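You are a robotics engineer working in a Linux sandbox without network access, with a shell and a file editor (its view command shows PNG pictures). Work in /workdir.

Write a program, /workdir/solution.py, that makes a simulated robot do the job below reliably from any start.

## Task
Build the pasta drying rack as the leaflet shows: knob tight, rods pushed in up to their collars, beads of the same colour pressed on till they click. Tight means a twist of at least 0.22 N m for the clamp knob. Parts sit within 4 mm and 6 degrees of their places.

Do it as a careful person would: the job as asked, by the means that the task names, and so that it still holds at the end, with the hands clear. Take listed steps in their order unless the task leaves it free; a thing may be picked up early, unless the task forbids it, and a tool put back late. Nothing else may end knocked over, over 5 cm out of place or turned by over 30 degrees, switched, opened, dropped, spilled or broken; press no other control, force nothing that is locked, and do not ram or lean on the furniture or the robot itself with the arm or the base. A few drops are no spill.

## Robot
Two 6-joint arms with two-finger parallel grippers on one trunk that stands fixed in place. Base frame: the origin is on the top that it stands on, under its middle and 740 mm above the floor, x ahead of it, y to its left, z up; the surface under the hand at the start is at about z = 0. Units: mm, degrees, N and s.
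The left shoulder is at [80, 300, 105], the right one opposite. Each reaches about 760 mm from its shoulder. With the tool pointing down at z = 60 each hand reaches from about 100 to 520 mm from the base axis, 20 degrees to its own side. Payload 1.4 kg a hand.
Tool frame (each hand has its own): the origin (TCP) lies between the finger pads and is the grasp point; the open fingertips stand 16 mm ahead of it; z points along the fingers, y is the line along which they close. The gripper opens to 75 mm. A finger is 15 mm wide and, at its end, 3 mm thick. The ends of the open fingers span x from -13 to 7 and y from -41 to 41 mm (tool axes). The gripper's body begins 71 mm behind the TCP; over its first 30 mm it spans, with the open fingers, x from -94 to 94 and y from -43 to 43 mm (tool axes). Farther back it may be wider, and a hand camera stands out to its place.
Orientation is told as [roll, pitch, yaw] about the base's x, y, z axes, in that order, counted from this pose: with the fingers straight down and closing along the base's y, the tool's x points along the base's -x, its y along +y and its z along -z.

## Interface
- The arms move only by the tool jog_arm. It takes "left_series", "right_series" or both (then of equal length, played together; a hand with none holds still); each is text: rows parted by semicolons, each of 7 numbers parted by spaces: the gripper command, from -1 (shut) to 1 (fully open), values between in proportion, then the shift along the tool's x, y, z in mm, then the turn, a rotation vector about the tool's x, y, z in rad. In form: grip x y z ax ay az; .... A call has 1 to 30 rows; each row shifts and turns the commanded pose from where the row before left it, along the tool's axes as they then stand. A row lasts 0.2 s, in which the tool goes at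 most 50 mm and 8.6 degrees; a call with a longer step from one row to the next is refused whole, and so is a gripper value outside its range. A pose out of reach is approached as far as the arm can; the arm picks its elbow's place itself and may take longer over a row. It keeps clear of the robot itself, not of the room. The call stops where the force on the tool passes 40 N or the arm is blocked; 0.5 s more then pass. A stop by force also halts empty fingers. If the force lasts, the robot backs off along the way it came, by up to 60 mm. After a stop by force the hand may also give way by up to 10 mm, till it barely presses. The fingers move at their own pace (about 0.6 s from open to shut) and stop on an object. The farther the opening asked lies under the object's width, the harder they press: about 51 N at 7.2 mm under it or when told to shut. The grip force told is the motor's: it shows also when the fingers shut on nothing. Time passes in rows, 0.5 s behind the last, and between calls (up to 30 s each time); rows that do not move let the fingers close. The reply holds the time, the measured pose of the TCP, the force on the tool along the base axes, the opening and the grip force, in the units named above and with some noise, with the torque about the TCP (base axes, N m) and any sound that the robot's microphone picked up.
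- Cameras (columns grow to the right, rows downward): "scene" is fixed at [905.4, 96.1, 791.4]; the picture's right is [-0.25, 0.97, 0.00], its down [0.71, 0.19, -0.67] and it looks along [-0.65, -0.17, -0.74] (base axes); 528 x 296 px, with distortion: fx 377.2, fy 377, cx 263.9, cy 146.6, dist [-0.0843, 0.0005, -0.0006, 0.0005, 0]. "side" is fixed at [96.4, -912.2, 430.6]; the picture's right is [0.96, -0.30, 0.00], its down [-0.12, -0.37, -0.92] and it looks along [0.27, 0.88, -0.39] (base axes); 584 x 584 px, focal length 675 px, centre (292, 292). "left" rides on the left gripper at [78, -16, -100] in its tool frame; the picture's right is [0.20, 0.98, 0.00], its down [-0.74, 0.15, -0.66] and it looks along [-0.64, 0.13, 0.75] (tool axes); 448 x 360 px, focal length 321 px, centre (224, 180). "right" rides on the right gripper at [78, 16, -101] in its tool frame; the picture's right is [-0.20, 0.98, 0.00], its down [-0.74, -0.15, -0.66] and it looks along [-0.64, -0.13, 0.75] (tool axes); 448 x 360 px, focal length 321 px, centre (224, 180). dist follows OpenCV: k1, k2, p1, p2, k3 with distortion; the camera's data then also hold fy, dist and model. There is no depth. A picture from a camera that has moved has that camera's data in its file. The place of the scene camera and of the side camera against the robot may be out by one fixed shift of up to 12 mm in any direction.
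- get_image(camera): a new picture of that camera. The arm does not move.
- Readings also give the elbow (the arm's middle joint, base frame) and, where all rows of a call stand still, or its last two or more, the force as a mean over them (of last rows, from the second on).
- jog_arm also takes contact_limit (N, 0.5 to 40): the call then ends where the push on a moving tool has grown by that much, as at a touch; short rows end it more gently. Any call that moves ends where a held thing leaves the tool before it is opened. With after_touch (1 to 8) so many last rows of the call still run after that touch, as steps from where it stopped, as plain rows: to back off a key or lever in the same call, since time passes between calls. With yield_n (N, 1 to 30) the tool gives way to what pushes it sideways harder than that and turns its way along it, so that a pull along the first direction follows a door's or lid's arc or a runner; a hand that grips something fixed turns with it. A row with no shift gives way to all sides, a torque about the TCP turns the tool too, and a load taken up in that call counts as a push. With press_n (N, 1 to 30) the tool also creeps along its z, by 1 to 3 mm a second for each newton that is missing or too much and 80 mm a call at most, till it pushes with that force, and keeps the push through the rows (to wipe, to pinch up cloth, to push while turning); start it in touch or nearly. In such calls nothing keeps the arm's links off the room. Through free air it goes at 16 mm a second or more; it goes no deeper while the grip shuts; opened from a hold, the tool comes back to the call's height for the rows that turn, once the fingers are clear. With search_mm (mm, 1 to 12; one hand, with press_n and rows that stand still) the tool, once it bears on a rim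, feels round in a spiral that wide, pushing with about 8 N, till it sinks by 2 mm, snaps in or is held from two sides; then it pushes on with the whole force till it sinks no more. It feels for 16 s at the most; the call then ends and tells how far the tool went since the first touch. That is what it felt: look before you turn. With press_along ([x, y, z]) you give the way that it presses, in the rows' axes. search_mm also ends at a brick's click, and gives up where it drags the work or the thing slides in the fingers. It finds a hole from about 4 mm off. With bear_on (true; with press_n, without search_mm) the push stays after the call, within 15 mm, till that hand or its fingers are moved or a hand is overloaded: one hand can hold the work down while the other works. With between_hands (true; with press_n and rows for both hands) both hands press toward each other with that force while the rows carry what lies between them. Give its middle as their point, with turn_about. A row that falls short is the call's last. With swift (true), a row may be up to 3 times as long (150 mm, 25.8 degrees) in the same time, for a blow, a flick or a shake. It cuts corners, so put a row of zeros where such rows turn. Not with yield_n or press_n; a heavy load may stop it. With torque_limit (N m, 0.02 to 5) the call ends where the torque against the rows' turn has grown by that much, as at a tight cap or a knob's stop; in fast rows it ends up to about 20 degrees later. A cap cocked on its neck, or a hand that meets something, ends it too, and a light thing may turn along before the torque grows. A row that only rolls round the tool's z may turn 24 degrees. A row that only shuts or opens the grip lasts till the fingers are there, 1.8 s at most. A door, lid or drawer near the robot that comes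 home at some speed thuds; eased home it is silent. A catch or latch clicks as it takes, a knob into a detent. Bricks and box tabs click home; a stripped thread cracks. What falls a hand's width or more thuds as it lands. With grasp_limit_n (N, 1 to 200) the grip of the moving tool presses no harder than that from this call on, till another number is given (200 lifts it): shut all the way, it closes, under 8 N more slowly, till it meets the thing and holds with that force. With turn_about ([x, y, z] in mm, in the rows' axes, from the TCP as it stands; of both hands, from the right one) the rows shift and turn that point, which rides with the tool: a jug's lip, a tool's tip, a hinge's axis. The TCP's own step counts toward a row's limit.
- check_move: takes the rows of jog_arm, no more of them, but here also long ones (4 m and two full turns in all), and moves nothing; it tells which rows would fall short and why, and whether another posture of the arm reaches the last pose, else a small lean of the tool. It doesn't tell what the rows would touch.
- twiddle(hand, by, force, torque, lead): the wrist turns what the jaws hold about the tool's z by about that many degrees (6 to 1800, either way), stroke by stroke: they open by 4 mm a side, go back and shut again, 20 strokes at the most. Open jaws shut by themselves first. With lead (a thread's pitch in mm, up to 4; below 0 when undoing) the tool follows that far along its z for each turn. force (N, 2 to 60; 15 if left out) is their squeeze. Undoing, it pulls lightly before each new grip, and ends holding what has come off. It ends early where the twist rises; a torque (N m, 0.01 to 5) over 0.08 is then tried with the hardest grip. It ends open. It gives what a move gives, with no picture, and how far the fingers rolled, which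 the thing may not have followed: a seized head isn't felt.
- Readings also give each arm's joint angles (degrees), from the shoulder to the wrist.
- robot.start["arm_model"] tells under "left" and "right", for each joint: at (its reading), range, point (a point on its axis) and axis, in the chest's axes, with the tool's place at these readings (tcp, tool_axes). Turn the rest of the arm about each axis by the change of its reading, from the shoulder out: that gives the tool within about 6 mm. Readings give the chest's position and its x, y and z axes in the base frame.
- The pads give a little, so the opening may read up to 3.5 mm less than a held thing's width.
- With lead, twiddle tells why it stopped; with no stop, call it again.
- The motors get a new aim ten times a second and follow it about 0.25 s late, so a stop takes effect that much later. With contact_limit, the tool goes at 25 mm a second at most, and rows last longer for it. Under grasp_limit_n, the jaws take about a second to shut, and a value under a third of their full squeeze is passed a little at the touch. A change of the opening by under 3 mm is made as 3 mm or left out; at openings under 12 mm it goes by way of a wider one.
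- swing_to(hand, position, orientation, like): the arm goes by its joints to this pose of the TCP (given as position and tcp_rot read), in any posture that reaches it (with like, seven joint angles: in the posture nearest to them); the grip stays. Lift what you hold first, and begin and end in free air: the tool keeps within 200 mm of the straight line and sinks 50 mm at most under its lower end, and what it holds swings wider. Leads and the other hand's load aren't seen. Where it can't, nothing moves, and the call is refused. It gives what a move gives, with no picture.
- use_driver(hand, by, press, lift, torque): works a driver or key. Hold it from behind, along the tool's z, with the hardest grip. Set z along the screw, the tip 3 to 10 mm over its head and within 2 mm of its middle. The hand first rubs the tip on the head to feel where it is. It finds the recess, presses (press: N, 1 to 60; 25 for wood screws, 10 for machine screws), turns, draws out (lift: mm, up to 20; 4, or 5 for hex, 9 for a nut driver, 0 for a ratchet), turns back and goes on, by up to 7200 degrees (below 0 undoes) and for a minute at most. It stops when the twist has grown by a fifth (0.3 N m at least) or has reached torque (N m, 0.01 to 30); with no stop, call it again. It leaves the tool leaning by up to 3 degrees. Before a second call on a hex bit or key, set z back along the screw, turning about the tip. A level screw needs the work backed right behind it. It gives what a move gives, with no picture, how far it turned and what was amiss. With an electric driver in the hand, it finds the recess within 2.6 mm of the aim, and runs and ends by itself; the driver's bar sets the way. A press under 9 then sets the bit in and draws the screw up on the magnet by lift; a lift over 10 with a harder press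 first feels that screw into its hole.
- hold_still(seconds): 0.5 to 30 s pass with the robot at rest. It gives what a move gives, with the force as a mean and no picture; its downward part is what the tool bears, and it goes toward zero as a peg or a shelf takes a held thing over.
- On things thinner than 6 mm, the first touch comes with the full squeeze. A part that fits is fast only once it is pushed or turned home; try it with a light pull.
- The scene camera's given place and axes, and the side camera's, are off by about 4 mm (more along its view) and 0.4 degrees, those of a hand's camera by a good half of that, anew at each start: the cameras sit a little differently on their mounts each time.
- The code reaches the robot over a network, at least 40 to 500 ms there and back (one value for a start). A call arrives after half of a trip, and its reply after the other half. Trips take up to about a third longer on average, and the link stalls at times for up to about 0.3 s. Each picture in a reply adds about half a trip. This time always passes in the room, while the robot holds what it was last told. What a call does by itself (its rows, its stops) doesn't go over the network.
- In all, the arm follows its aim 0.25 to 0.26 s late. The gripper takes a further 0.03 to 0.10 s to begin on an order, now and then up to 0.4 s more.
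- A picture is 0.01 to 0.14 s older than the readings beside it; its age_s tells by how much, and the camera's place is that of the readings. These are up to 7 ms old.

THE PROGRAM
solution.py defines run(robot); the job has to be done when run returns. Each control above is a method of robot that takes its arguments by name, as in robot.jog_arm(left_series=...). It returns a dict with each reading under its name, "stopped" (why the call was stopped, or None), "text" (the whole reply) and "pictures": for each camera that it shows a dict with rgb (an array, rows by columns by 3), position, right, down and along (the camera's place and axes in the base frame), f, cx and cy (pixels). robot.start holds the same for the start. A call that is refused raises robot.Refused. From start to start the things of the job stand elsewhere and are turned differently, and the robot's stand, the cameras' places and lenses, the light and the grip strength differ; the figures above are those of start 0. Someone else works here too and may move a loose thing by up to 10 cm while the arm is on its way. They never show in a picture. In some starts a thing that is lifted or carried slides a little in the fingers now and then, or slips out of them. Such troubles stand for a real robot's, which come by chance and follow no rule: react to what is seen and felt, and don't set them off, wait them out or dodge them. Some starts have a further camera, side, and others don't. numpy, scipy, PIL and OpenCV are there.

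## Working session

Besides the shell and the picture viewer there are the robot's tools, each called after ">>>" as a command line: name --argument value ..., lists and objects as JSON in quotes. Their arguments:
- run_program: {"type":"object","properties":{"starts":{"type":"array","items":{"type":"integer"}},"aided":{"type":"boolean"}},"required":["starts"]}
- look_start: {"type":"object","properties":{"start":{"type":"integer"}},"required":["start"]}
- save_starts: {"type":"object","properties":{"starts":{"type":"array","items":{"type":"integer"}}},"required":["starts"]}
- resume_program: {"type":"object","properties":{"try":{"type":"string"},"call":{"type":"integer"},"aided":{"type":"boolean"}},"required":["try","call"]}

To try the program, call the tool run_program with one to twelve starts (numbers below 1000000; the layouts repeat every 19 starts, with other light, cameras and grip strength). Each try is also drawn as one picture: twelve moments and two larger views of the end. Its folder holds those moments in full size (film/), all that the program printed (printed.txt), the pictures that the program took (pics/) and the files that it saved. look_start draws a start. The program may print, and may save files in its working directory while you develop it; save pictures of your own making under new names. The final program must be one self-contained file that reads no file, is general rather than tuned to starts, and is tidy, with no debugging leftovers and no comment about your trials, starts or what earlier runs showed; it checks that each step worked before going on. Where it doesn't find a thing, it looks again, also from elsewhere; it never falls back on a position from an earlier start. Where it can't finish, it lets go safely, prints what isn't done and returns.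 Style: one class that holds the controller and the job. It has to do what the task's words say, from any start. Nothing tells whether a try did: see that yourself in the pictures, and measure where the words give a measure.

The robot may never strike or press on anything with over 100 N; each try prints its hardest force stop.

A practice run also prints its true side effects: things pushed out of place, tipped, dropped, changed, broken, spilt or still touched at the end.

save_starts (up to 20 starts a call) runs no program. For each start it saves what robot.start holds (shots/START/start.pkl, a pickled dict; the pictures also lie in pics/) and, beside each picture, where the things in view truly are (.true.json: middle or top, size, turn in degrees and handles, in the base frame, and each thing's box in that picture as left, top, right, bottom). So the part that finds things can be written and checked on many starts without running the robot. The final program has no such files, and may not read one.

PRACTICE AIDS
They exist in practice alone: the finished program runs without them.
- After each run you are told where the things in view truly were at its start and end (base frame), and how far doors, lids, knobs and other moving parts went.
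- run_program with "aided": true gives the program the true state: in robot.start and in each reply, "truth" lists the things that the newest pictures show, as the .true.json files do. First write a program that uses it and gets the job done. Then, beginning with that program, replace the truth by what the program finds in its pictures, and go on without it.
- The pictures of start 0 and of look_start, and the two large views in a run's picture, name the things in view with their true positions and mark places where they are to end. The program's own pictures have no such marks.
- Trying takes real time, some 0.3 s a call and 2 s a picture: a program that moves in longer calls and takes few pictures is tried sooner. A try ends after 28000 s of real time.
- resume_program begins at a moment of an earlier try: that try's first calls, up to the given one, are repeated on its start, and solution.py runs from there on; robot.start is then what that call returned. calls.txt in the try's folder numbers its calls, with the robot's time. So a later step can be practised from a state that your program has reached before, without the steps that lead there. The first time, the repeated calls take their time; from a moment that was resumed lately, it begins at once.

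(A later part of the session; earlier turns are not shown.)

View /workdir/v/a.png

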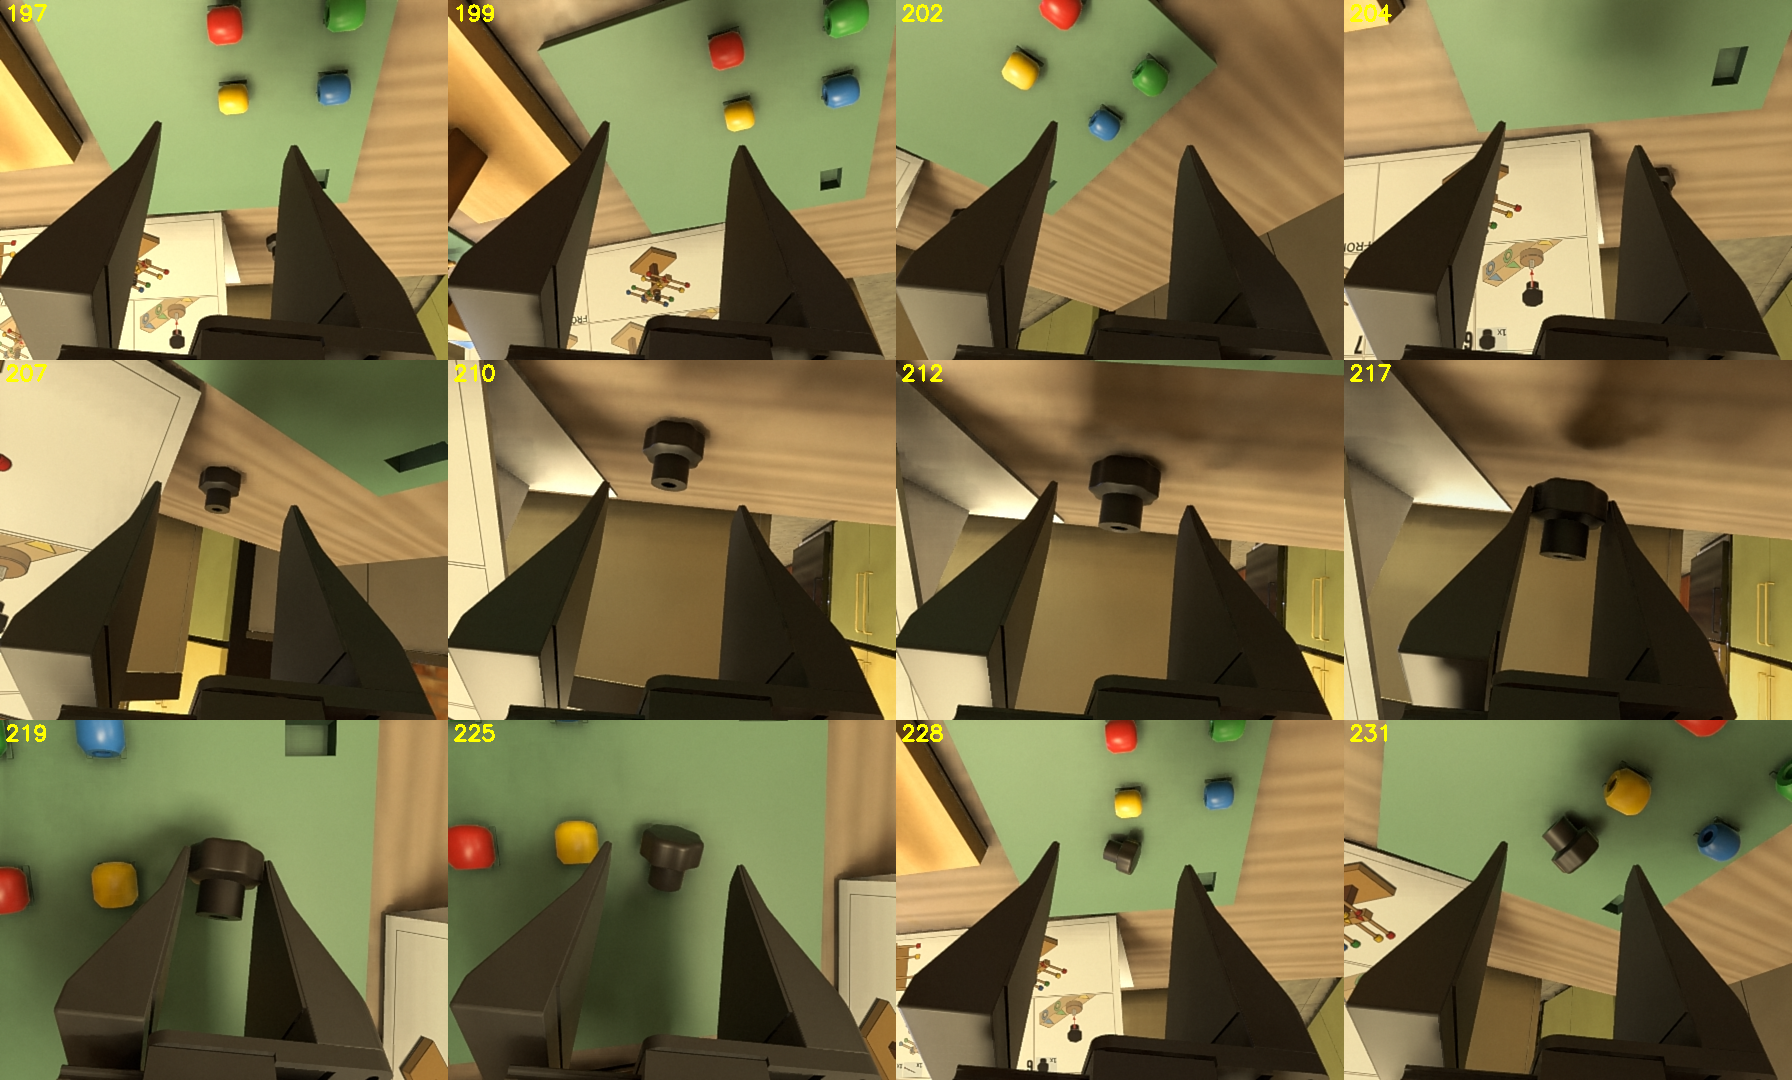

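```bash
cd /workdir; cat src/c_parts.py; cat src/f_move.py
```

```text
# ---------------------------------------------------------------- the parts (sizes in mm)

HANDS = ("left", "right")
HOLES = {"red": -88.0, "yellow": -42.0, "green": 42.0, "blue": 88.0}
BASE_TOP, TRAY_TOP, HOLDER_TOP = 30.0, 16.0, 8.0
TRAY_POCKET = (80.0, 85.0, 4.0)
POST_FOOT, POST_SHOULDER, POST_NECK, POST_TOP = 22.0, 130.5, 155.3, 181.0
BEAM_HALF = np.array([108.0, 15.0, 13.0])
DISC_TOP, KNOB_TOP = 12.0, 30.0
ROD_TIP, COLLAR_FACE = 120.0, -15.0
ARM_GUARD = 12.0


def base_shape():
    shape = new_shape("wood")
    add_box(shape, "wood", (-95, -75, 3), (95, 75, BASE_TOP))
    add_outline(shape, "wood", rectangle(14.2, 9.2, BASE_TOP), Z, inside=False)
    return shape


def tray_shape():
    shape = new_shape("tray")
    add_box(shape, "tray", (-120, -120, 0), (120, 120, TRAY_TOP))
    return shape


def holder_shape():
    shape = new_shape("tray")
    add_box(shape, "tray", (-100, -140, 0), (100, 140, HOLDER_TOP))
    for y in (-75, 75):
        add_box(shape, "tray", (-95, y - 4.8, HOLDER_TOP), (95, y + 4.8, 24), bottom=False)
    return shape


def leaflet_shape():
    """The leaning sheet and its stand; the origin is the middle of the sheet's foot."""
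    shape = new_shape("paper")
    sheet = np.array([(0, -210, 2), (0, 210, 2), (111, 210, 265), (111, -210, 265)], float)
    add_solid(shape, np.vstack([sheet, grid(193, [-210, 210], 0)]), 10)
    add_outline(shape, "paper", sheet, unit((-265, 0, 111)))
    return shape


def post_shape():
    shape = new_shape("brown")
    add_box(shape, "brown", (-13.4, -9, 0), (13.4, 9, POST_FOOT))
    add_box(shape, "brown", (-17.55, -13.05, POST_FOOT), (17.55, 13.05, POST_SHOULDER), 1.7)
    add_box(shape, "brown", (-12.7, -8.1, POST_SHOULDER), (12.7, 8.1, POST_NECK), 1, bottom=False)
    add_lathe(shape, "any", Z, [(POST_NECK, 3.5), (POST_TOP - 0.7, 3.5), (POST_TOP, 2.9)], [2])
    return shape


def beam_shape():
    """x runs from the red hole to the blue one; the rings are on the -y side."""
    shape = new_shape("wood")
    side, top = BEAM_HALF[1:]
    add_box(shape, "wood", -BEAM_HALF, BEAM_HALF, 1)
    add_outline(shape, "wood", rectangle(13.2, 8.2, top), Z, inside=False)
    for colour, x in HOLES.items():
        add_outline(shape, colour, [(x - 11, -12, top), (x + 11, -12, top), (x, 12, top)], Z)
        add_circle(shape, colour, np.array([x, -side, 0]), -Y, 11)
        add_circle(shape, "any", np.array([x, -side, 0]), -Y, 5.2)
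        add_circle(shape, "wood", np.array([x, side, 0]), Y, 5.2, inside=False)
    return shape


def disc_shape():
    shape = new_shape("brown")
    add_lathe(shape, "brown", Z, [(0, 18.2), (DISC_TOP, 18.2)], [0, 1])
    add_circle(shape, "brown", DISC_TOP * Z, Z, 4.3, inside=False)
    return shape


def knob_shape():
    shape = new_shape("dark", leeway=0.9)
    add_lathe(shape, "dark", Z, [(0, 9.7), (16, 9.7)], [0])
    add_lathe(shape, "dark", Z, [(16, 14.9), (17.5, 16.2), (KNOB_TOP - 2, 16.2), (KNOB_TOP, 14.2)], soft=range(4))
    return shape


def rod_shape(colour):
    """y runs from the head to the tip."""
    shape = new_shape("wood")
    add_lathe(shape, "wood", Y, [(107.9, 3.7), (ROD_TIP - 1, 3.7), (ROD_TIP, 2.9)], [2])
    add_lathe(shape, "wood", Y, [(COLLAR_FACE, 5), (107.9, 5)], [1])
    add_lathe(shape, "wood", Y, [(-97.7, 5), (-23, 5)])
    add_lathe(shape, colour, Y, [(-23, 9.2), (COLLAR_FACE, 9.2)], [0, 1])
    add_lathe(shape, colour, Y, [(-118.7, 6.3), (-113.1, 10.65), (-103.5, 10.65), (-97.7, 6)], soft=range(4))
    return shape


def bead_shape(colour):
    shape = new_shape(colour, bored=True)
    add_lathe(shape, colour, Y, [(-10.6, 8.2), (-7.3, 10.65), (6.2, 10.65), (10.5, 7.3)], [0], [1, 2, 3])
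    add_circle(shape, colour, -10.6 * Y, -Y, 4.1, inside=False)
    return shape


@lru_cache(maxsize=None)
def hand_shape(gap, camera=True):
    """The gripper in its tool frame."""
    shape = new_shape(guard=ARM_GUARD)
    levels = [(16, -5, 6.4, 2.6), (13, -10, 6.5, 3), (-13, -28, 7.4, 6.8), (-30, -40, 8, 13.2), (-48, -76, 9, 20),
              (-49, -94, 11, 22), (-62, -94, 11, 22)]
    for side in (1, -1):
        for part in (levels[:3], levels[2:4], levels[3:5], levels[5:]):
            add_solid(shape, np.vstack([grid([x0, x1], [side * gap / 2, side * (gap / 2 + thick)], z)
                                        for z, x0, x1, thick in part]))
    add_solid(shape, grid([-90, 8], [-45, 45], [-85, -56]), 8)
    add_solid(shape, np.vstack([(-44, 0, z) + 33 * ring(Z, 8) for z in (-85, -190)]), 10)
    if camera:
        add_solid(shape, grid([62, 96], [-33, 33], [-118, -84]), 8)
        add_solid(shape, np.vstack([grid(62, [-22, 22], [-118, -100]), grid(-14, [-10, 10], [-150, -130])]), 10)
    return shape


def finger_outline():
    """The open fingers as their own camera sees them."""
    shape = new_shape()
    for side in (1, -1):
        points = np.array([(6.3, 40.1, 15.1), (7.3, 44.3, -13.1), (8.3, 54.5, -40), (-10.5, 37.9, 12),
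                           (-39.8, 37.9, -30), (6.3, 37.9, 15.1)]) * (1, side, 1)
        for a, b, inward in ((0, 1, -side * Y), (1, 2, -side * Y), (3, 4, side * Y), (5, 0, -Z)):
            add_edge(shape, "any", points[a], points[b], X, X, inward)
    return shape


def tube_shape(a, b, radius, guard=0.0):
    shape = new_shape(guard=guard)
    ball = np.vstack([ring(Z, 8), np.eye(3), -np.eye(3), unit(grid(*[[-1, 1]] * 3))]) * radius
    add_solid(shape, np.vstack([a + ball, b + ball]), 15)
    return shape


POINT = tube_shape(np.zeros(3), np.zeros(3), 1)
PLAY = doubt(0.4, (0.2, 0.2, 1))


def new_rest(height, turns=(0,), twins=(), tilt=(0, 0, 0), give=(0.3, 0.1), level=None):
    """A way in which a thing may lie: its origin at a height over the ground, tilted by so many degrees.

    A search tries the turns and then the twins, which hardly change the outline. give tells by how many mm and
    degrees it may lie askew, and level the only ground on which it can lie so."""
    return SimpleNamespace(T=pose(height * Z, rot(np.radians(tilt))), turns=turns, twins=twins, give=give, level=level)


RESTS = {
    "tray": [new_rest(0, range(-45, 45, 8), level=0)],
    "holder": [new_rest(0, range(-40, 41, 5), level=0)],
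    "leaflet": [new_rest(0, range(-30, 31, 5), level=0)],
    "base": [new_rest(0, range(-90, 90, 10), level=0)],
    "post": [new_rest(-12, (0, 45, 90, 135), (45, 90, 135), level=TRAY_TOP),
             new_rest(0, (0, 45, 90, 135), (45, 90, 135)),
             new_rest(12.7, range(0, 360, 6), [180], 90 * X, (2, 2)),
             new_rest(17.3, range(0, 360, 6), [180], 90 * Y, (2, 2))],
    "beam": [new_rest(13, range(0, 360, 6), [180]), new_rest(18, range(0, 360, 6), [180], give=(4, 4))],
    "disc": [new_rest(0), new_rest(13, range(0, 360, 30), (), 45 * X, (3, 10))],
    "knob": [new_rest(0), new_rest(16.2, range(0, 360, 30), (), 90 * Y), new_rest(KNOB_TOP, tilt=180 * X),
             new_rest(9.2, range(0, 360, 30), (), 70 * Y, (1, 4))],
    "rod": [new_rest(21, range(0, 360, 4), level=HOLDER_TOP), new_rest(8.6, range(0, 360, 4), (), -1.3 * X, (3, 2))],
    "bead": [new_rest(10, twins=range(30, 360, 30)), new_rest(10.8, tilt=90 * X), new_rest(10.5, tilt=-90 * X)],
}


def rests_of(name):
    return RESTS[name.split()[-1]]


def grips(point, yaws, leans, ahead=0.0):
    """Poses of the tool that have a point of the part so far ahead of the TCP."""
    return [pose(point, heading(yaw, lean)) @ pose(-ahead * Z) for yaw in yaws for lean in leans]


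def new_kind(hands, widths, opening, axes, sames, grasps, holds=(), lays=(0,), tilts=(0,), play=PLAY):
    """How a kind of part is handled.

    widths: its size between the jaws along each of its axes; opening: how much wider the jaws open for it;
    axes: those that the jaws square; sames: the turns about the first axis that leave it looking the same;
    grasps: the tool's poses on it for fitting it, best first; holds: further ones, for laying it down anew;
    lays: the numbers of the rests in which it may be laid down; tilts: how far askew it may then be let go;
    play: how loosely it sits once it is fitted."""
    return SimpleNamespace(hands=hands, widths=np.array(widths), opening=opening, axes=axes, grasps=grasps, lays=lays,
                           holds=[*holds, *grasps], tilts=tilts, play=play,
                           sames=[pose(R=spin(axes[0], turn)) for turn in sames])


def kind_of(name):
    return KINDS[name.split()[-1]]


def width_in(name, grasp):
    return np.linalg.norm(kind_of(name).widths * grasp[:3, 1])


def new_seat(parent, place, way, tip, depth, over, stays, probes, force, watch=None, wiggle=0.0):
    """Where a part sits on its parent and the way by which it goes there.

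    Its tip meets the parent a depth before the seat. It is clear of the parent farther off than over, and it stays
    by itself nearer than stays. It goes in by stages, as deep as the probes tell, and home with a force.
    watch: the points of the parent to keep in sight meanwhile, and the camera's distance, direction and lean.
    wiggle: by how many degrees a part that has to be square is turned to and fro where it catches."""
    return SimpleNamespace(parent=parent, local=pose(place), way=way, tip=np.array(tip), depth=depth, over=over,
                           stays=stays, probes=probes, force=force, watch=watch, wiggle=wiggle)


APPROACH, LIFT, HOVER = 50.0, 30.0, 14.0
KNOB_TRAVEL, KNOB_PITCH = 7.0, 1.25
UPSIDE_DOWN = RESTS["knob"][2].T
KINDS = {
    "post": new_kind(HANDS, (34.6, 25.5, 0), 28, (Z, X), (0, 180),
                     grips((0, 0, 116), (0, 90), (25, 32, 40, 18)) + grips((0, 0, 105), (0, 90), (65, 78), 9),
                     lays=(2, 3), play=doubt((0.3, 0.3, 0.2), (0.1, 0.1, 0.5))),
    "beam": new_kind(HANDS, (0, 30, 26), 26, (X, Z), (0,), grips((0, 0, 7), [0], (32, 38, 43, 25)),
                     grips((0, 0, 7), (0, 180), (0, 15))),
    "disc": new_kind(HANDS, (37, 37, 12), 19, (Z,), range(0, 360, 15), grips((-8, 0, 18.8), [0], (30, 38)),
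                     grips((0, 0, 6), [0], (0, 15, 50, 65, 80), 13), tilts=(0, 20, 35)),
    "knob": new_kind(HANDS, (32, 32, 30), 22, (Z,), range(0, 360, 15),
                     grips((-4, 0, 25), [0], (35, 42, 28)) + grips((0, 0, 22.5), [0], (50, 58), 5),
                     [inv(UPSIDE_DOWN) @ hold for hold in grips((0, 0, 7), [0], (45, 38), 14)]
                     + grips((0, 0, 23), [0], (0, 15, 70), 8), lays=(0, 1), tilts=(0, -20, 20)),
    "rod": new_kind(("right",), (10, 0, 10), 30, (Y,), range(0, 360, 10),
                    grips((0, -48, 1), [90], (30, 20, 10, 40, 25, 15, 0)) + grips((0, -46, 0), [90], (30, 20, 10), 11),
                    [hold for y in (-46, 10) for hold in grips((0, y, 0), (90, -90), (0, 20), 11)],
                    lays=(1,), play=doubt((0.3, 1.5, 0.3), 1)),
    "bead": new_kind(("left",), (20.5, 21, 20.5), 20, (Y,), range(0, 360, 10),
                     grips((0, 0.5, 0), [-90], (30, 20, 10, 40), 12.5),
                     grips((0, 0, 0), (90, -90), (0, 20, -15, -25, 45, 60), 12.5), tilts=(0, 20)),
}
STEADYING = [grasp for y in (-80, -66) for grasp in grips((0, y, 1), [90], (30, 20, 40, 10))]
COLOURS = ("blue", "green", "yellow", "red")
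SEATS = {
    "post": new_seat("base", (0, 0, 8), -Z, (0, 0, 0), 22, 22, 15, (8, 22), 4, (grid(0, 0, (30, 55)), 230, 70, 15), 3),
    "beam": new_seat("post", (0, 0, 143), -Z, (0, 0, -13), 25, 51, 40, (8, 25), 5,
                     (grid(0, 0, (150, 175)), 230, 70, 35), 4),
    "disc": new_seat("post", (0, 0, 156), -Z, (0, 0, 0), 25, 25, 19, (8, 25), 4, (grid(0, 0, (165, 190)), 230, 70, 35)),
    "knob": new_seat("post", (0, 0, 168), -Z, (0, 0, 0), 13, 13, 9, (8,), 4, (grid(0, 0, (175, 195)), 230, 70, 35)),
    **{colour + " rod": new_seat("beam", (x, 0, 0), Y, (0, ROD_TIP, 0), 135, 135, 100, (12, 26, 48, 75, 105, 135), 1,
                                 (grid(x, (-55, -90), 0), 290, 40, 32)) for colour, x in HOLES.items()},
    **{colour + " bead": new_seat(colour + " rod", (0, 119, 0), -Y, (0, -11, 0), 12, 25, -9, (10,), 26)
       for colour in HOLES},
}

    # ------------------------------------------------------------ planning

    def aim(self, hand, T, near=None):
        """The joint readings at which the tool truly is at T, or None where that is out of reach."""
        arm = self.arms[hand]
        q = solve_joints(arm, shifted(T, -arm.shift), near)
        q = None if q is None else q - joint_errors(arm, q)
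        return q if joint_room(arm, q) > 1.5 and q[2] > 12 else None

    def bodies(self, hand, q, gap=None):
        """The arm's foot and links and its gripper in a posture."""
        arm = self.arms[hand]
        T, _, _, links = chain(arm, q + joint_errors(arm, q))
        gripper = hand_shape(round(arm.gap if gap is None else gap))
        return [(shape, shifted(place, arm.shift)) for shape, place in (*zip(arm.links, links), (gripper, T))]

    def carried(self, name, hand):
        parent = self.things[name].parent
        return parent == hand or parent in self.things and self.carried(parent, hand)

    def obstacles(self, hand, but=()):
        """All that an arm must keep clear of, but for the named things; of an arm that is named the foot stays."""
        bodies = self.solids([*but, *(name for name in self.things if self.carried(name, hand))])
        return bodies + self.bodies(OTHER[hand], self.arms[OTHER[hand]].q)[:1 if OTHER[hand] in but else None]

    def load(self, hand, T):
        """What the hand holds, with the tool at T."""
        held = self.arms[hand].held
        return [(self.things[held].shape, T @ self.things[held].local)] if held else []

    def clearance(self, hand, q, obstacles, limit, gap=None, load=True):
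        """The least distance, up to the limit, of the arm and its load from the obstacles, the table and itself."""
        bodies = self.bodies(hand, q, gap)
        moving = bodies[-1:] + (self.load(hand, bodies[-1][1]) if load else [])
        T, _, _, links = chain(self.arms[hand], q)
        for own in zip(self.arms[hand].links[:2], links):
            limit = gap_between((bodies[-1][0], T), own, limit + self.guard) - self.guard
        for body in moving:
            limit = min(limit, apply(body[1], body[0].cloud)[:, 2].min())
        for body, own in product(moving[1:], bodies[:2]):
            limit = gap_between(body, own, limit)
        for body, obstacle in product(moving + bodies[1:-1], obstacles):
            guard = min(body[0].guard, obstacle[0].guard)
            limit = gap_between(body, obstacle, limit + guard) - guard
        return limit

    def trouble(self, hand, poses, obstacles, gap):
        """How awkward it is to take the tool through the poses: 0 with room all round, infinite if it can't be."""
        arm, postures = self.arms[hand], [None]
        for T in poses:
            postures.append(self.aim(hand, T, postures[-1]))
            if postures[-1] is None:
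                return np.inf
        room = min(joint_room(arm, q) for q in postures[1:])
        clear = min(self.clearance(hand, q, obstacles, 8, gap, False) for q in postures[1:])
        return np.inf if clear < 0.5 else max(12 - room, 0) ** 2 / 10 + (8 - clear) ** 2 / 5

    def route(self, hand, goal, margin):
        """Postures by which the arm gets to the goal posture clear of everything, or None."""
        arm, obstacles = self.arms[hand], self.obstacles(hand)
        ends = [self.clearance(hand, q, obstacles, margin) - 1.5 for q in (arm.q, goal)]
        if ends[1] < -5:
            return None
        nodes = [arm.q, goal, (arm.q + goal) / 2]
        nodes += [q - (0, lift, 0, 0, 0, 0) for q in nodes for lift in (7, 15, 28)]
        nodes += [nodes[self.random.integers(len(nodes))] + self.random.normal(size=6) * (22, 14, 14, 18, 12, 30)
                  - (0, 12, 0, 0, 0, 0) for _ in range(70)]
        nodes = nodes[:2] + [q for q in nodes[2:] if joint_room(arm, q) > 4 and 20 < q[2] < 150 and q[1] > -60]
        scale = np.array([6, 6, 5, 3, 2.5, 2])
        cost = np.linalg.norm((np.array(nodes)[:, None] - nodes) * scale, axis=2) + 40
        free, tried = set(), set()
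        while len(tried) < 150:
            lengths, before = dijkstra(cost, indices=0, return_predecessors=True)
            if not np.isfinite(lengths[1]):
                break
            way = [1]
            while way[0]:
                way.insert(0, before[way[0]])
            for a, b in zip(way, way[1:]):
                if (a, b) not in free:
                    tried.add((a, b))
                    if b > 1 and self.clearance(hand, nodes[b], obstacles, margin) < margin:
                        cost[b] = cost[:, b] = np.inf
                        break
                    steps = np.linspace(nodes[a], nodes[b], int(cost[a, b] / 16) + 2)[1:-1]
                    needs = [min(margin, *(ends[i] + 0.12 * np.linalg.norm((q - nodes[i]) * scale) for i in (0, 1)))
                             for q in steps]
                    if any(self.clearance(hand, steps[i], obstacles, margin) < needs[i]
                           for i in self.random.permutation(len(steps))):
                        cost[a, b] = cost[b, a] = np.inf
                        break
                    free.add((a, b))
            else:
                return [nodes[i] for i in way]
        return None

    # ------------------------------------------------------------ moving

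    def series(self, hand, poses):
        """The rows that lead a hand's command from the first of the poses through the others."""
        rows = [(self.arms[hand].grip, *offset(a, b)) for a, b in zip(poses, poses[1:])]
        return ";".join(" ".join(f"{value:.5f}" for value in row) for row in rows)

    def drive(self, ways, **options):
        """Leads each hand's command through its poses in the same time; the reply tells whether all were played."""
        count, before = max(map(len, ways.values())), {hand: (self.arms[hand].q, self.aimed(hand)) for hand in ways}
        ways = {hand: [self.arms[hand].command, *(poses[i * len(poses) // count] for i in range(count))]
                for hand, poses in ways.items()}
        for first in range(0, count, 30):
            parts = {hand: poses[first:first + 31] for hand, poses in ways.items()}
            series = {hand + "_series": self.series(hand, poses) for hand, poses in parts.items()}
            reply = self.read(self.robot.jog_arm(**series, **options))
            short = re.search(r"out of reach.*?row (\d+)", reply["text"])
            reply["done"] = not (reply["stopped"] or short)
            for hand, poses in parts.items():
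                self.arms[hand].command = blend(*poses[int(short[1]) - 1:][:2], 0.5) if short else poses[-1]
            if not reply["done"]:
                break
        for hand, (q, aimed) in before.items():
            arm = self.arms[hand]
            if reply["done"]:
                arm.slack = np.where(np.abs(arm.q - q) > 0.08, FRICTION * np.sign(arm.q - q),
                                     np.clip(arm.slack + self.aimed(hand) - aimed, -FRICTION, FRICTION))
            else:
                self.take_stock(hand, reply["stopped"])
        for name, hand in self.holdings().items():
            if self.arms[hand].gap < self.arms[hand].width - 4:
                self.lose_hold(hand, name)
        return reply

    def take_stock(self, hand, stopped):
        """After a call that ended early. A stop sets the command to the tool's pose, and a free tool hangs under it."""
        arm = self.arms[hand]
        arm.push = arm.slack = np.zeros(6)
        if stopped:
            arm.command = arm.reading
        elif np.linalg.norm(arm.force) < FREE_FORCE:
            arm.command = chain(arm, arm.q + arm.sag)[0]
        else:
            arm.push = self.aimed(hand) - arm.q - arm.sag

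    def lose_hold(self, hand, name):
        """A part has left the jaws: it stays in its hole if it was far enough in, and else it has to be found again."""
        seat, self.arms[hand].held = SEATS[name], None
        if name in self.fitted or self.near_seat(name, seat.stays, 4):
            self.leave_in(name, 0 if seat.way[2] else self.short_of_seat(name))
        else:
            self.attach(name, None)
            self.things[name].lost = True
        need(False, f"the {name} slipped out of the fingers")

    def aimed(self, hand):
        """The joint angles that the arm is told to take."""
        arm = self.arms[hand]
        q = solve_joints(arm, arm.command, arm.q)
        return arm.q if q is None else q

    def pause(self, hand, rows=1, **options):
        return self.drive({hand: [self.arms[hand].command] * rows}, **options)

    def weigh(self, hand, share=0.6):
        """Notes how the joints sag under their command; for a tool that hangs free.

        A lead far beyond any sag means that the robot has not taken over all of the rows."""
        arm = self.arms[hand]
        lead = self.aimed(hand) - arm.q - arm.slack - arm.push
        if np.abs(lead).max() > 3.5 and np.linalg.norm(arm.force) < FREE_FORCE:
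            arm.command = chain(arm, arm.q + arm.sag + arm.slack + arm.push)[0]
        else:
            arm.sag = arm.sag + share * (np.clip(lead, -1.2, 1.2) - arm.sag)

    def swing(self, hand, postures):
        """Goes through postures, straight in the joints."""
        arm = self.arms[hand]
        steps = np.vstack([np.linspace(a, b, 12)[:-1] for a, b in zip(postures, postures[1:])] + postures[-1:])
        arm.push = np.zeros(6)
        reply = self.drive({hand: paced([arm.command] + [chain(arm, q)[0] for q in steps[1:]], 30 if arm.held else 45)})
        last = postures[-1] - postures[-2]
        arm.play = np.where(np.abs(last) > 1, np.sign(last), arm.play)
        arm.slack = FRICTION * arm.play
        self.refresh(hand)
        self.weigh(hand)
        return reply["done"]

    def travel(self, hand, T, margin=14.0):
        """Takes the tool to T on a free way."""
        goal = self.aim(hand, T)
        way = None if goal is None else self.route(hand, goal, margin) or self.route(hand, goal, margin / 2)
        return way is not None and self.swing(hand, way)

    def commands(self, hand, poses, pace, force=(0, 0, 0), twist=(0, 0, 0), point=(0, 0, 0)):
        """The commands that take the tool straight through the poses in spite of the joints' friction and sag,
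        and have it end pushing with a force and a twist at a point of the tool."""
        arm = self.arms[hand]
        postures = [arm.q]
        for T in paced([arm.true, *poses], pace):
            q = solve_joints(arm, shifted(T, -arm.shift), postures[-1])
            postures.append(postures[-1] if q is None else q - joint_errors(arm, q))
        slack, push, commands = arm.slack, flex(arm, postures[-1], force, twist, point), [arm.command]
        for before, q, share in zip(postures, postures[1:], np.linspace(0, 1, len(postures))[1:]):
            slack = np.clip(slack + 4 * (q - before), -FRICTION, FRICTION)
            lead = arm.sag + slack + arm.push + share * (push - arm.push)
            command = chain(arm, np.clip(q + lead, arm.limits[0] + 0.3, arm.limits[1] - 0.3))[0]
            count = int(size_of(offset(commands[-1], command))[1] / max(pace / 5, 2)) + 1
            commands += [blend(commands[-1], command, part) for part in np.linspace(0, 1, count + 1)[1:]]
        arm.push = push
        return commands[1:]

    def move(self, hand, T, pace=15.0, force=(0, 0, 0), twist=(0, 0, 0), point=(0, 0, 0), **options):
        """Takes the tool straight to T."""
        return self.drive({hand: self.commands(hand, [T], pace, force, twist, point)}, **options)

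    def settle(self, hand, goal, point=(0, 0, 0), within=1.0, tries=3, free=(0, 0, 0)):
        """Works a free tool on until a point of it is where it would be at the goal.

        A miss along the direction free counts for less."""
        for _ in range(tries):
            self.weigh(hand)
            miss = apply(self.place(hand), point) - apply(goal, point)
            if (np.linalg.norm(miss - 0.7 * (miss @ free) * np.asarray(free)) < within
                    and size_of(offset(self.place(hand), goal))[1] < 1.2 * within):
                return True
            if not self.move(hand, goal, 8)["done"]:
                break
        return False

    def set_gap(self, hand, gap, force=None):
        self.arms[hand].grip = float(np.clip(2 * gap / FULL_GAP - 1, -1, 1))
        return self.pause(hand, **({"grasp_limit_n": force} if force else {}))

    def go_see(self, hand, points, distance, toward=None, lean=10.0, row=115, extra=()):
        """Takes the camera to where it has the points in sight, as near as may be to the wished direction.

        The arm also keeps clear of the extra bodies."""
        arm, points = self.arms[hand], np.atleast_2d(points)
        middle, mount = points.mean(0), self.things[hand + " camera"].local
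        toward = self.swerve + (bearing(arm, middle) if toward is None else toward)
        sight = unit((0, (row - 180) / 321, 1))
        obstacles, failures = self.obstacles(hand), 0
        blockers = [(*body, 0) for body in obstacles if gap_between(body, (POINT, pose(middle)), 12) >= 12]
        choices = sorted(product((0, 12, -12, 25, -25, 45, -45, 70, -70), (0, 10, -10, 20, 32), (1, 1.15, 0.87, 1.35)),
                         key=lambda c: abs(c[0]) + 1.3 * abs(c[1]) + 90 * abs(c[2] - 1))
        for turn, more, scale in choices:
            R = heading(toward + turn, lean + more)
            T = pose(middle - R @ apply(mount, scale * distance * sight), R)
            q = self.aim(hand, T)
            if (q is not None and q[1] > -50 and self.clearance(hand, q, [*obstacles, *extra], 18) >= 18
                    and hidden((T @ mount)[:3, 3], points, blockers).mean() < 0.3):
                if self.travel(hand, T):
                    return True
                failures += 1
                if failures > 3:
                    break
        return False

    def go_home(self, hand, margin, turn=-10):
        goal = self.lookout(hand, turn)
        if np.abs(goal - self.arms[hand].q).max() < 5:
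            return True
        way = self.route(hand, goal, margin)
        return way is not None and self.swing(hand, way)

    def park(self, hand, turn=-10):
        """Takes a hand up and back; the other one makes way for it if need be."""
        for margin in (14, 7, 3):
            if self.go_home(hand, margin, turn):
                return
            if self.go_home(OTHER[hand], margin) and self.go_home(hand, margin, turn):
                return
        need(False, f"the {hand} hand found no way back")

    def make_room(self, hand, goal=None):
        """Parks the other hand, unless it holds something; it turns away where this one's goal is on its side."""
        other = self.arms[OTHER[hand]]
        if not other.held:
            self.park(OTHER[hand], -95 if goal is not None and goal[1, 3] / other.foot[1] > 0.5 else -10)
```

```bash
cd /workdir; cat devh.py; cat t52.py; cat mk.sh; cat runs/038_start123/pics/231_left.json; ls runs | tail -30
```

```text
# ======================= DEV HARNESS =======================
import pickle, time, traceback, os
np.set_printoptions(linewidth=200, suppress=True, precision=2)
class Rec:
    def __init__(s, robot, n0=0):
        s.r = robot; s.start = robot.start; s.Refused = robot.Refused; s.calls = []; s.n = n0; s.truth = {}; s.t = 0; s.see(robot.start)
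    def see(s, r):
        tr = r.get('truth') or []
        if isinstance(tr, dict): tr = tr['things']
        for t in tr: s.truth[t['name']] = dict(t, n=s.n)
        s.t = r.get('time', s.t)
    def __getattr__(s, k):
        f = getattr(s.r, k)
        def call(**kw):
            r = f(**kw); s.n += 1; s.see(r); s.calls.append((s.n, k, kw, dict(r))); return r
        return call
LOG = None
def say(*a):
    global LOG
    if LOG is None: LOG = open('log.txt', 'w')
    print(*a, file=LOG, flush=True)
def fmt(T): return '%s y%.1f t%.1f' % (T[:3, 3].round(1), yaw_of(T), angle(T[:3, 2], Z))
_fit = fit_edges; FITS = []
def fit_edges(*a, **k):
    f = _fit(*a, **k); FITS.append(f); return f
class Dev(RackBuilder):
    marks = {}
    def picture(s, hand):
        v = super().picture(hand); v.n = s.robot.n; say('#%d t%.0f PIC %s' % (v.n, s.robot.t, hand)); return v
    def track(s, view, name, *a, **k):
        FITS.clear(); T0 = inv(view.T) @ s.place(name); W0 = s.place(name); r = super().track(view, name, *a, **k)
        F = [f for f in FITS if f]
        if F:
            f = max(F, key=lambda f: f.match * f.count ** .3); o = offset(W0, f.T)
            s.marks.setdefault(getattr(view, 'n', 0), []).append((name, r, f.edges.pixels.astype(np.float32), f.support.astype(np.float32)))
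            if name not in ('tray', 'holder') or not r or np.abs(o[:3]).max() > 2:
                say('    %-12s %s m%.2f n%d d%s %s -> %s' % (name, r, f.match, f.count, o[:3].round(1), np.degrees(o[3:]).round(1), fmt(s.place(name))))
        return r
    def judge(s, views, name, T, give):
        r = super().judge(views, name, T, give); s.worths.append((round(float(r[0]), 2), T[:3, 3].round().astype(int).tolist(), round(yaw_of(T)), round(angle(T[:3, 2], Z)))); return r
    def advance(s, hand, name, local, probe, aside):
        a = s.off_seat(name); r = super().advance(hand, name, local, probe, aside); say('   ADV', name, probe, r, 'aside', np.round(aside + np.zeros(3), 1), 'from', a.round(1), 'to', s.off_seat(name).round(1)); return r
    def rub(s, hand, name, force, reach=0):
        a = s.off_seat(name); super().rub(hand, name, force, reach); say('   RUB', name, force, 'from', a.round(1), 'to', s.off_seat(name).round(1))
    def lay_anew(s, name, gives):
        t = time.process_time(); say('   LAY ANEW', name); super().lay_anew(name, gives); say('   LAID', name, fmt(s.place(name)), 'cpu %.0f' % (time.process_time() - t))
    def find(s, view, name, *a, **k):
        t = time.time(); s.worths = []; r = super().find(view, name, *a, **k); say('   find', name, r, '%.1fs' % (time.time() - t), sorted(s.worths)[::-1][:4]); return r
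    def drive(s, ways, **o):
        p0 = {h: s.arms[h].true[:3, 3] for h in ways}; r = super().drive(ways, **o)
        known = ('time', 'left', 'right', 'chest')
        extra = [l[:110] for l in r['text'].split('\n') if not l.startswith(known) or 'reach' in l or ' hand' in l]
        for h, poses in ways.items():
            a = s.arms[h]
            say('#%d t%.0f %s %dr %s d%s at%s dq%s F%s M%s g%.1f %s' % (s.robot.n, s.robot.t, h[0], len(poses), {k: np.round(v, 2).tolist() for k, v in o.items()} or '', (a.true[:3, 3] - p0[h]).round(1), a.true[:3, 3].round(1),
                (s.aimed(h) - a.q).round(1), a.force, r[h + '_moment'], a.gap, ' | '.join(extra)))
        return r
    def truth(s, *names):
        for k, v in s.robot.truth.items():
            if any(all(w in k for w in n.split()) for n in names) and 'holder' not in k: say('      TRUTH', k, v['centre'], 'yaw', v['yaw'], 'tilt', v['tilt'], v['foot_top_z'], '@%d' % v['n'])
    def attempt(s, step, *a):
        tag = '_'.join([step.__name__, *map(str, a)])
        if step.__name__ == 'fit' and 'red bead' in s.fitted: tag = 'check_' + a[0]
        if tag in s.__dict__.setdefault('passed', []): return True
        s.mark(tag); say('=== STEP', tag, 't%.0f cpu%.0f' % (s.robot.t, time.process_time()), time.strftime('%H:%M:%S')); r = super().attempt(step, *a)
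        say('=== END', tag, r); s.compare(); s.dump()
        if r: s.passed.append(tag)
        if tag == STOP: raise SystemExit
        return r
    def recover(s):
        say('=== RECOVER'); s.compare(); return super().recover()
    def compare(s):
        o = []
        for k, v in s.robot.truth.items():
            if k in TRUE_NAMES and v['n'] > s.__dict__.get('compared', -1) and s.things[TRUE_NAMES[k]].local is not None:
                n = TRUE_NAMES[k]; e = apply(s.place(n), s.things[n].shape.centre)
                key = (v['centre'], v['yaw'], v['tilt'])
                if s.__dict__.setdefault('told', {}).get(n) != key or np.abs(e - v['centre']).max() > 3.5:
                    o.append('%s %s y%.0f t%.0f e%s' % (n, np.round(v['centre']).astype(int), v['yaw'], v['tilt'], (e - v['centre']).round().astype(int)))
                s.told[n] = key
        s.compared = s.robot.n; say('      TRUTH', ' | '.join(o))
    def mark(s, tag):
        if not CKS: return
        d = {k: v for k, v in s.__dict__.items() if k != 'robot'}
        pickle.dump((s.robot.n, d), open('ck_%s.pkl' % tag.replace(' ', '_'), 'wb')); say('=== CHECKPOINT', tag, s.robot.n)
    def dump(s):
        for c in s.robot.calls:
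            for p in c[3].get('pictures', {}).values():
                if 'rgb' in p and not KEEP: p['jpg'] = cv2.imencode('.jpg', p.pop('rgb'), [1, 95])[1]
        pickle.dump(dict(start=s.robot.start, calls=s.robot.calls, marks=s.marks), open('log.pkl', 'wb'))
def upgrade(c):
    c.__dict__.setdefault("guard", 26); c.__dict__.setdefault("swerve", 0)
    for a in c.arms.values():
        a.__dict__.setdefault('width', 0)
        for l in a.links: l.guard = ARM_GUARD
    c.__dict__.setdefault('fitted', set())
    for n, t in c.things.items():
        w = n.split(); f = globals().get(w[-1] + '_shape')
        if f: t.shape = f(*w[:-1])
        elif w[-1] == 'fingers': t.shape = finger_outline()
        t.shape.__dict__.setdefault('guard', 0); t.shape.__dict__.setdefault('leeway', .3); t.shape.__dict__.setdefault('bored', False); t.__dict__.setdefault('misses', 0)
def run(robot):
    if RESUME:
        n, d = pickle.load(open(RESUME, 'rb')); c = Dev.__new__(Dev); c.__dict__.update(d); c.robot = Rec(robot, n)
        if 'left_position' in robot.start: c.read(robot.start)
        c.marks = {}; upgrade(c)
    else: c = Dev(Rec(robot))
    try: script(c)
    except BaseException: say(traceback.format_exc()); print(traceback.format_exc()[-700:])
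    c.dump(); print('calls', c.robot.n, 'pics', sum(k[1] == 'get_image' for k in c.robot.calls), 'cpu %.0f' % time.process_time())
KEEP = False; RESUME = None; CKS = True; STOP = None
TRUE_NAMES = {'pasta rack base': 'base', 'pasta rack post': 'post', 'pasta rack beam': 'beam', 'clamp disc': 'disc', 'clamp knob': 'knob',
              **{c + ' drying rod': c + ' rod' for c in HOLES}, **{c + ' end bead': c + ' bead' for c in HOLES}}
_need = need
def need(condition, complaint):
    if not condition: say('!!! FAIL', complaint)
    _need(condition, complaint)
def script(c): c.build()
# t52.py run start ckpt from upto name truth_x truth_y : replay single-view searches around where the camera looks
from sbench import *
import off
d=rundir(sys.argv[1],sys.argv[2]); L=pickle.load(open(d+'/log.pkl','rb'))
n0,dd=pickle.load(open(d+'/ck_%s.pkl'%sys.argv[3],'rb')); c=Dev.__new__(Dev); c.__dict__.update(dd); upgrade(c); st=Stub(L['start']); c.robot=Rec(st,n0); c.marks={}
name=sys.argv[6]; P=np.array([float(sys.argv[7]),float(sys.argv[8]),15])
off.LOG=open('/dev/null','w')
for n,kk,kw,r in L['calls'][n0:int(sys.argv[5])]:
    if kk=='jog_arm': c.read(r); c.robot.n+=1
    elif kw['camera']!='scene':
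        if n<int(sys.argv[4]): c.robot.n+=1; continue
        for p in r['pictures'].values():
            if 'jpg' in p: p['rgb']=cv2.imdecode(p['jpg'],1)
        st.next=r; t=time.time()
        v=c.behold(kw['camera']); px=project(v,P)
        dirn=v.T[:3,:3]@unit((0,(130-180)/321,1)); spot=(v.T[:3,3]+dirn*(20-v.T[2,3])/dirn[2])*(1,1,0)
        c.things[name].lost=True
        ok=c.search_at([v],name,spot,150); c.things[name].lost=True
        print(n,kw['camera'][0],spot[:2].round(),'px',px.round() if in_frame(v,px) else '-',ok,sorted(c.worths)[::-1][:2],'%.0fs'%(time.time()-t),flush=True)
#!/bin/bash
# mk.sh            -> final program;  mk.sh dev [script.py] -> with logging harness
cd /workdir; cat src/[a-z]_*.py > solution.py
if [ "$1" = dev ]; then cat devh.py >> solution.py; [ -n "$2" ] && cat "$2" >> solution.py; fi
python3 -m py_compile solution.py && wc -l solution.py
{"position": [210.1, 139.1, 186.0], "right": [-0.4384, 0.8973, -0.0523], "down": [0.522, 0.3016, 0.7978], "along": [0.7316, 0.3225, -0.6006], "f": 321.4, "cx": 224.0, "cy": 180.0, "age_s": 0.027}036_start79
036_start83
036_start84
036_start85
036_start90
036_start92
037_start100
037_start101
037_start102
037_start103
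037_start104
037_start105
037_start106
037_start107
037_start108
037_start109
037_start110
037_start111
038_start112
038_start113
038_start114
038_start115
038_start116
038_start117
038_start118
038_start119
038_start120
038_start121
038_start122
038_start123
```

```bash
cd /workdir; for s in 9 28 47 85 104; do ls -d runs/*_start$s 2>/dev/null; done; ls runs/037_start104 | head -40; cat sbench.py | head -40; cat t34.py; cat lg.sh
```

```text
runs/007_start9
runs/008_start28
runs/009_start28
runs/033_start28
runs/031_start47
runs/036_start85
runs/037_start104
calls.txt
ck_check_blue_rod.pkl
ck_check_green_rod.pkl
ck_check_red_rod.pkl
ck_check_yellow_rod.pkl
ck_fit_bead_blue_bead.pkl
ck_fit_bead_green_bead.pkl
ck_fit_bead_red_bead.pkl
ck_fit_bead_yellow_bead.pkl
ck_fit_beam.pkl
ck_fit_blue_rod.pkl
ck_fit_disc.pkl
ck_fit_green_rod.pkl
ck_fit_post.pkl
ck_fit_red_rod.pkl
ck_fit_yellow_rod.pkl
ck_park_left.pkl
ck_park_right.pkl
ck_start_knob.pkl
ck_survey.pkl
ck_tighten_knob.pkl
film
film.png
log.pkl
log.txt
pics
printed.txt
solution.py
# survey bench: python3 sbench.py make | run [names]
from off import *
import off
def make():
    for d in sorted(glob.glob('runs/*')):
        if not os.path.exists(d+'/log.txt'): continue
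        t=open(d+'/log.txt').read()
        if 'STEP survey' not in t or os.path.exists('sb/%s.pkl'%d[5:]): continue
        m=re.search(r'CHECKPOINT fit_post (\d+)',t)
        if not m: continue
        L=pickle.load(open(d+'/log.pkl','rb')); L['calls']=L['calls'][:int(m[1])]; L.pop('marks')
        pickle.dump(L,open('sb/%s.pkl'%d[5:],'wb'))
class Stub:
    Refused=RuntimeError
    def __init__(s,start): s.start=start
    def get_image(s,**k): return s.next
def load_survey(f):
    L=pickle.load(open(f,'rb')); st=Stub(L['start']); c=Dev(Rec(st)); shots=[]; V={h:[] for h in HANDS}
    for n,k,kw,r in L['calls']:
        for p in r.get('pictures',{}).values():
            if 'jpg' in p: p['rgb']=cv2.imdecode(p['jpg'],1)
        if k=='jog_arm':
            c.read(r); c.robot.see(r)
        else:
            st.next=r
            if kw['camera']=='scene': shots.append(c.scene_shot())
            else: V[kw['camera']].append(c.picture(kw['camera']))
    ov=new_view(patched(shots)); ov.camera,ov.hand,ov.bodies='scene camera',None,[]
    return c,ov,{h:V[h][:3] for h in HANDS},V['right'][3:6],V['left'][3:6],truth_poses(c.robot.truth)
if __name__=='__main__':
    if sys.argv[1]=='make': make(); sys.exit()
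    off.LOG=sys.stdout if os.environ.get('V') else open('/dev/null','w')
    for f in sorted(glob.glob('sb/*.pkl'))[int(os.environ.get('P',0))::int(os.environ.get('N',1))]:
        if sys.argv[2:] and not any(a in f for a in sys.argv[2:]): continue
        c,ov,views,rods,parts,T=load_survey(f); t=time.process_time()
        c.take_bearings(ov,views); c.put('post','tray',pose(TRAY_POCKET),doubt(0,0)); c.things['post'].lost=True; k=''; c.find_parts(rods,parts,[ov]+views['left'])
        print(f[3:-4],k,'%.0fs'%(time.process_time()-t),errors(c,T),flush=True)
from mock import *
import off
for st in map(int,sys.argv[1:]):
    c=from_truth(st); t=time.process_time(); g=Dev.attempt.__globals__; g['LOG']=open('v/mock%d.txt'%st,'w')
    print('---',st,fmt(c.place('base')))
    try: c.build()
    except Exception: print(traceback.format_exc()[-600:])
    print(st,'calls',c.robot.n,'t %.0f'%c.robot.t,'cpu %.0f'%(time.process_time()-t),fmt(c.place('base')),len(c.fitted))
#!/bin/bash
# lg.sh run [start] [from-pattern]
d=$(ls -d runs/$(printf %03d $1)_start${2:-*} | head -1)
sed -n "/${3:-.}/,\$p" $d/log.txt | grep -v -E "^(left|right|chest|time)[_ :]" | sed 's/  */ /g; s/\[ /[/g; s/ \]/]/g' | cut -c1-${W:-260}
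```

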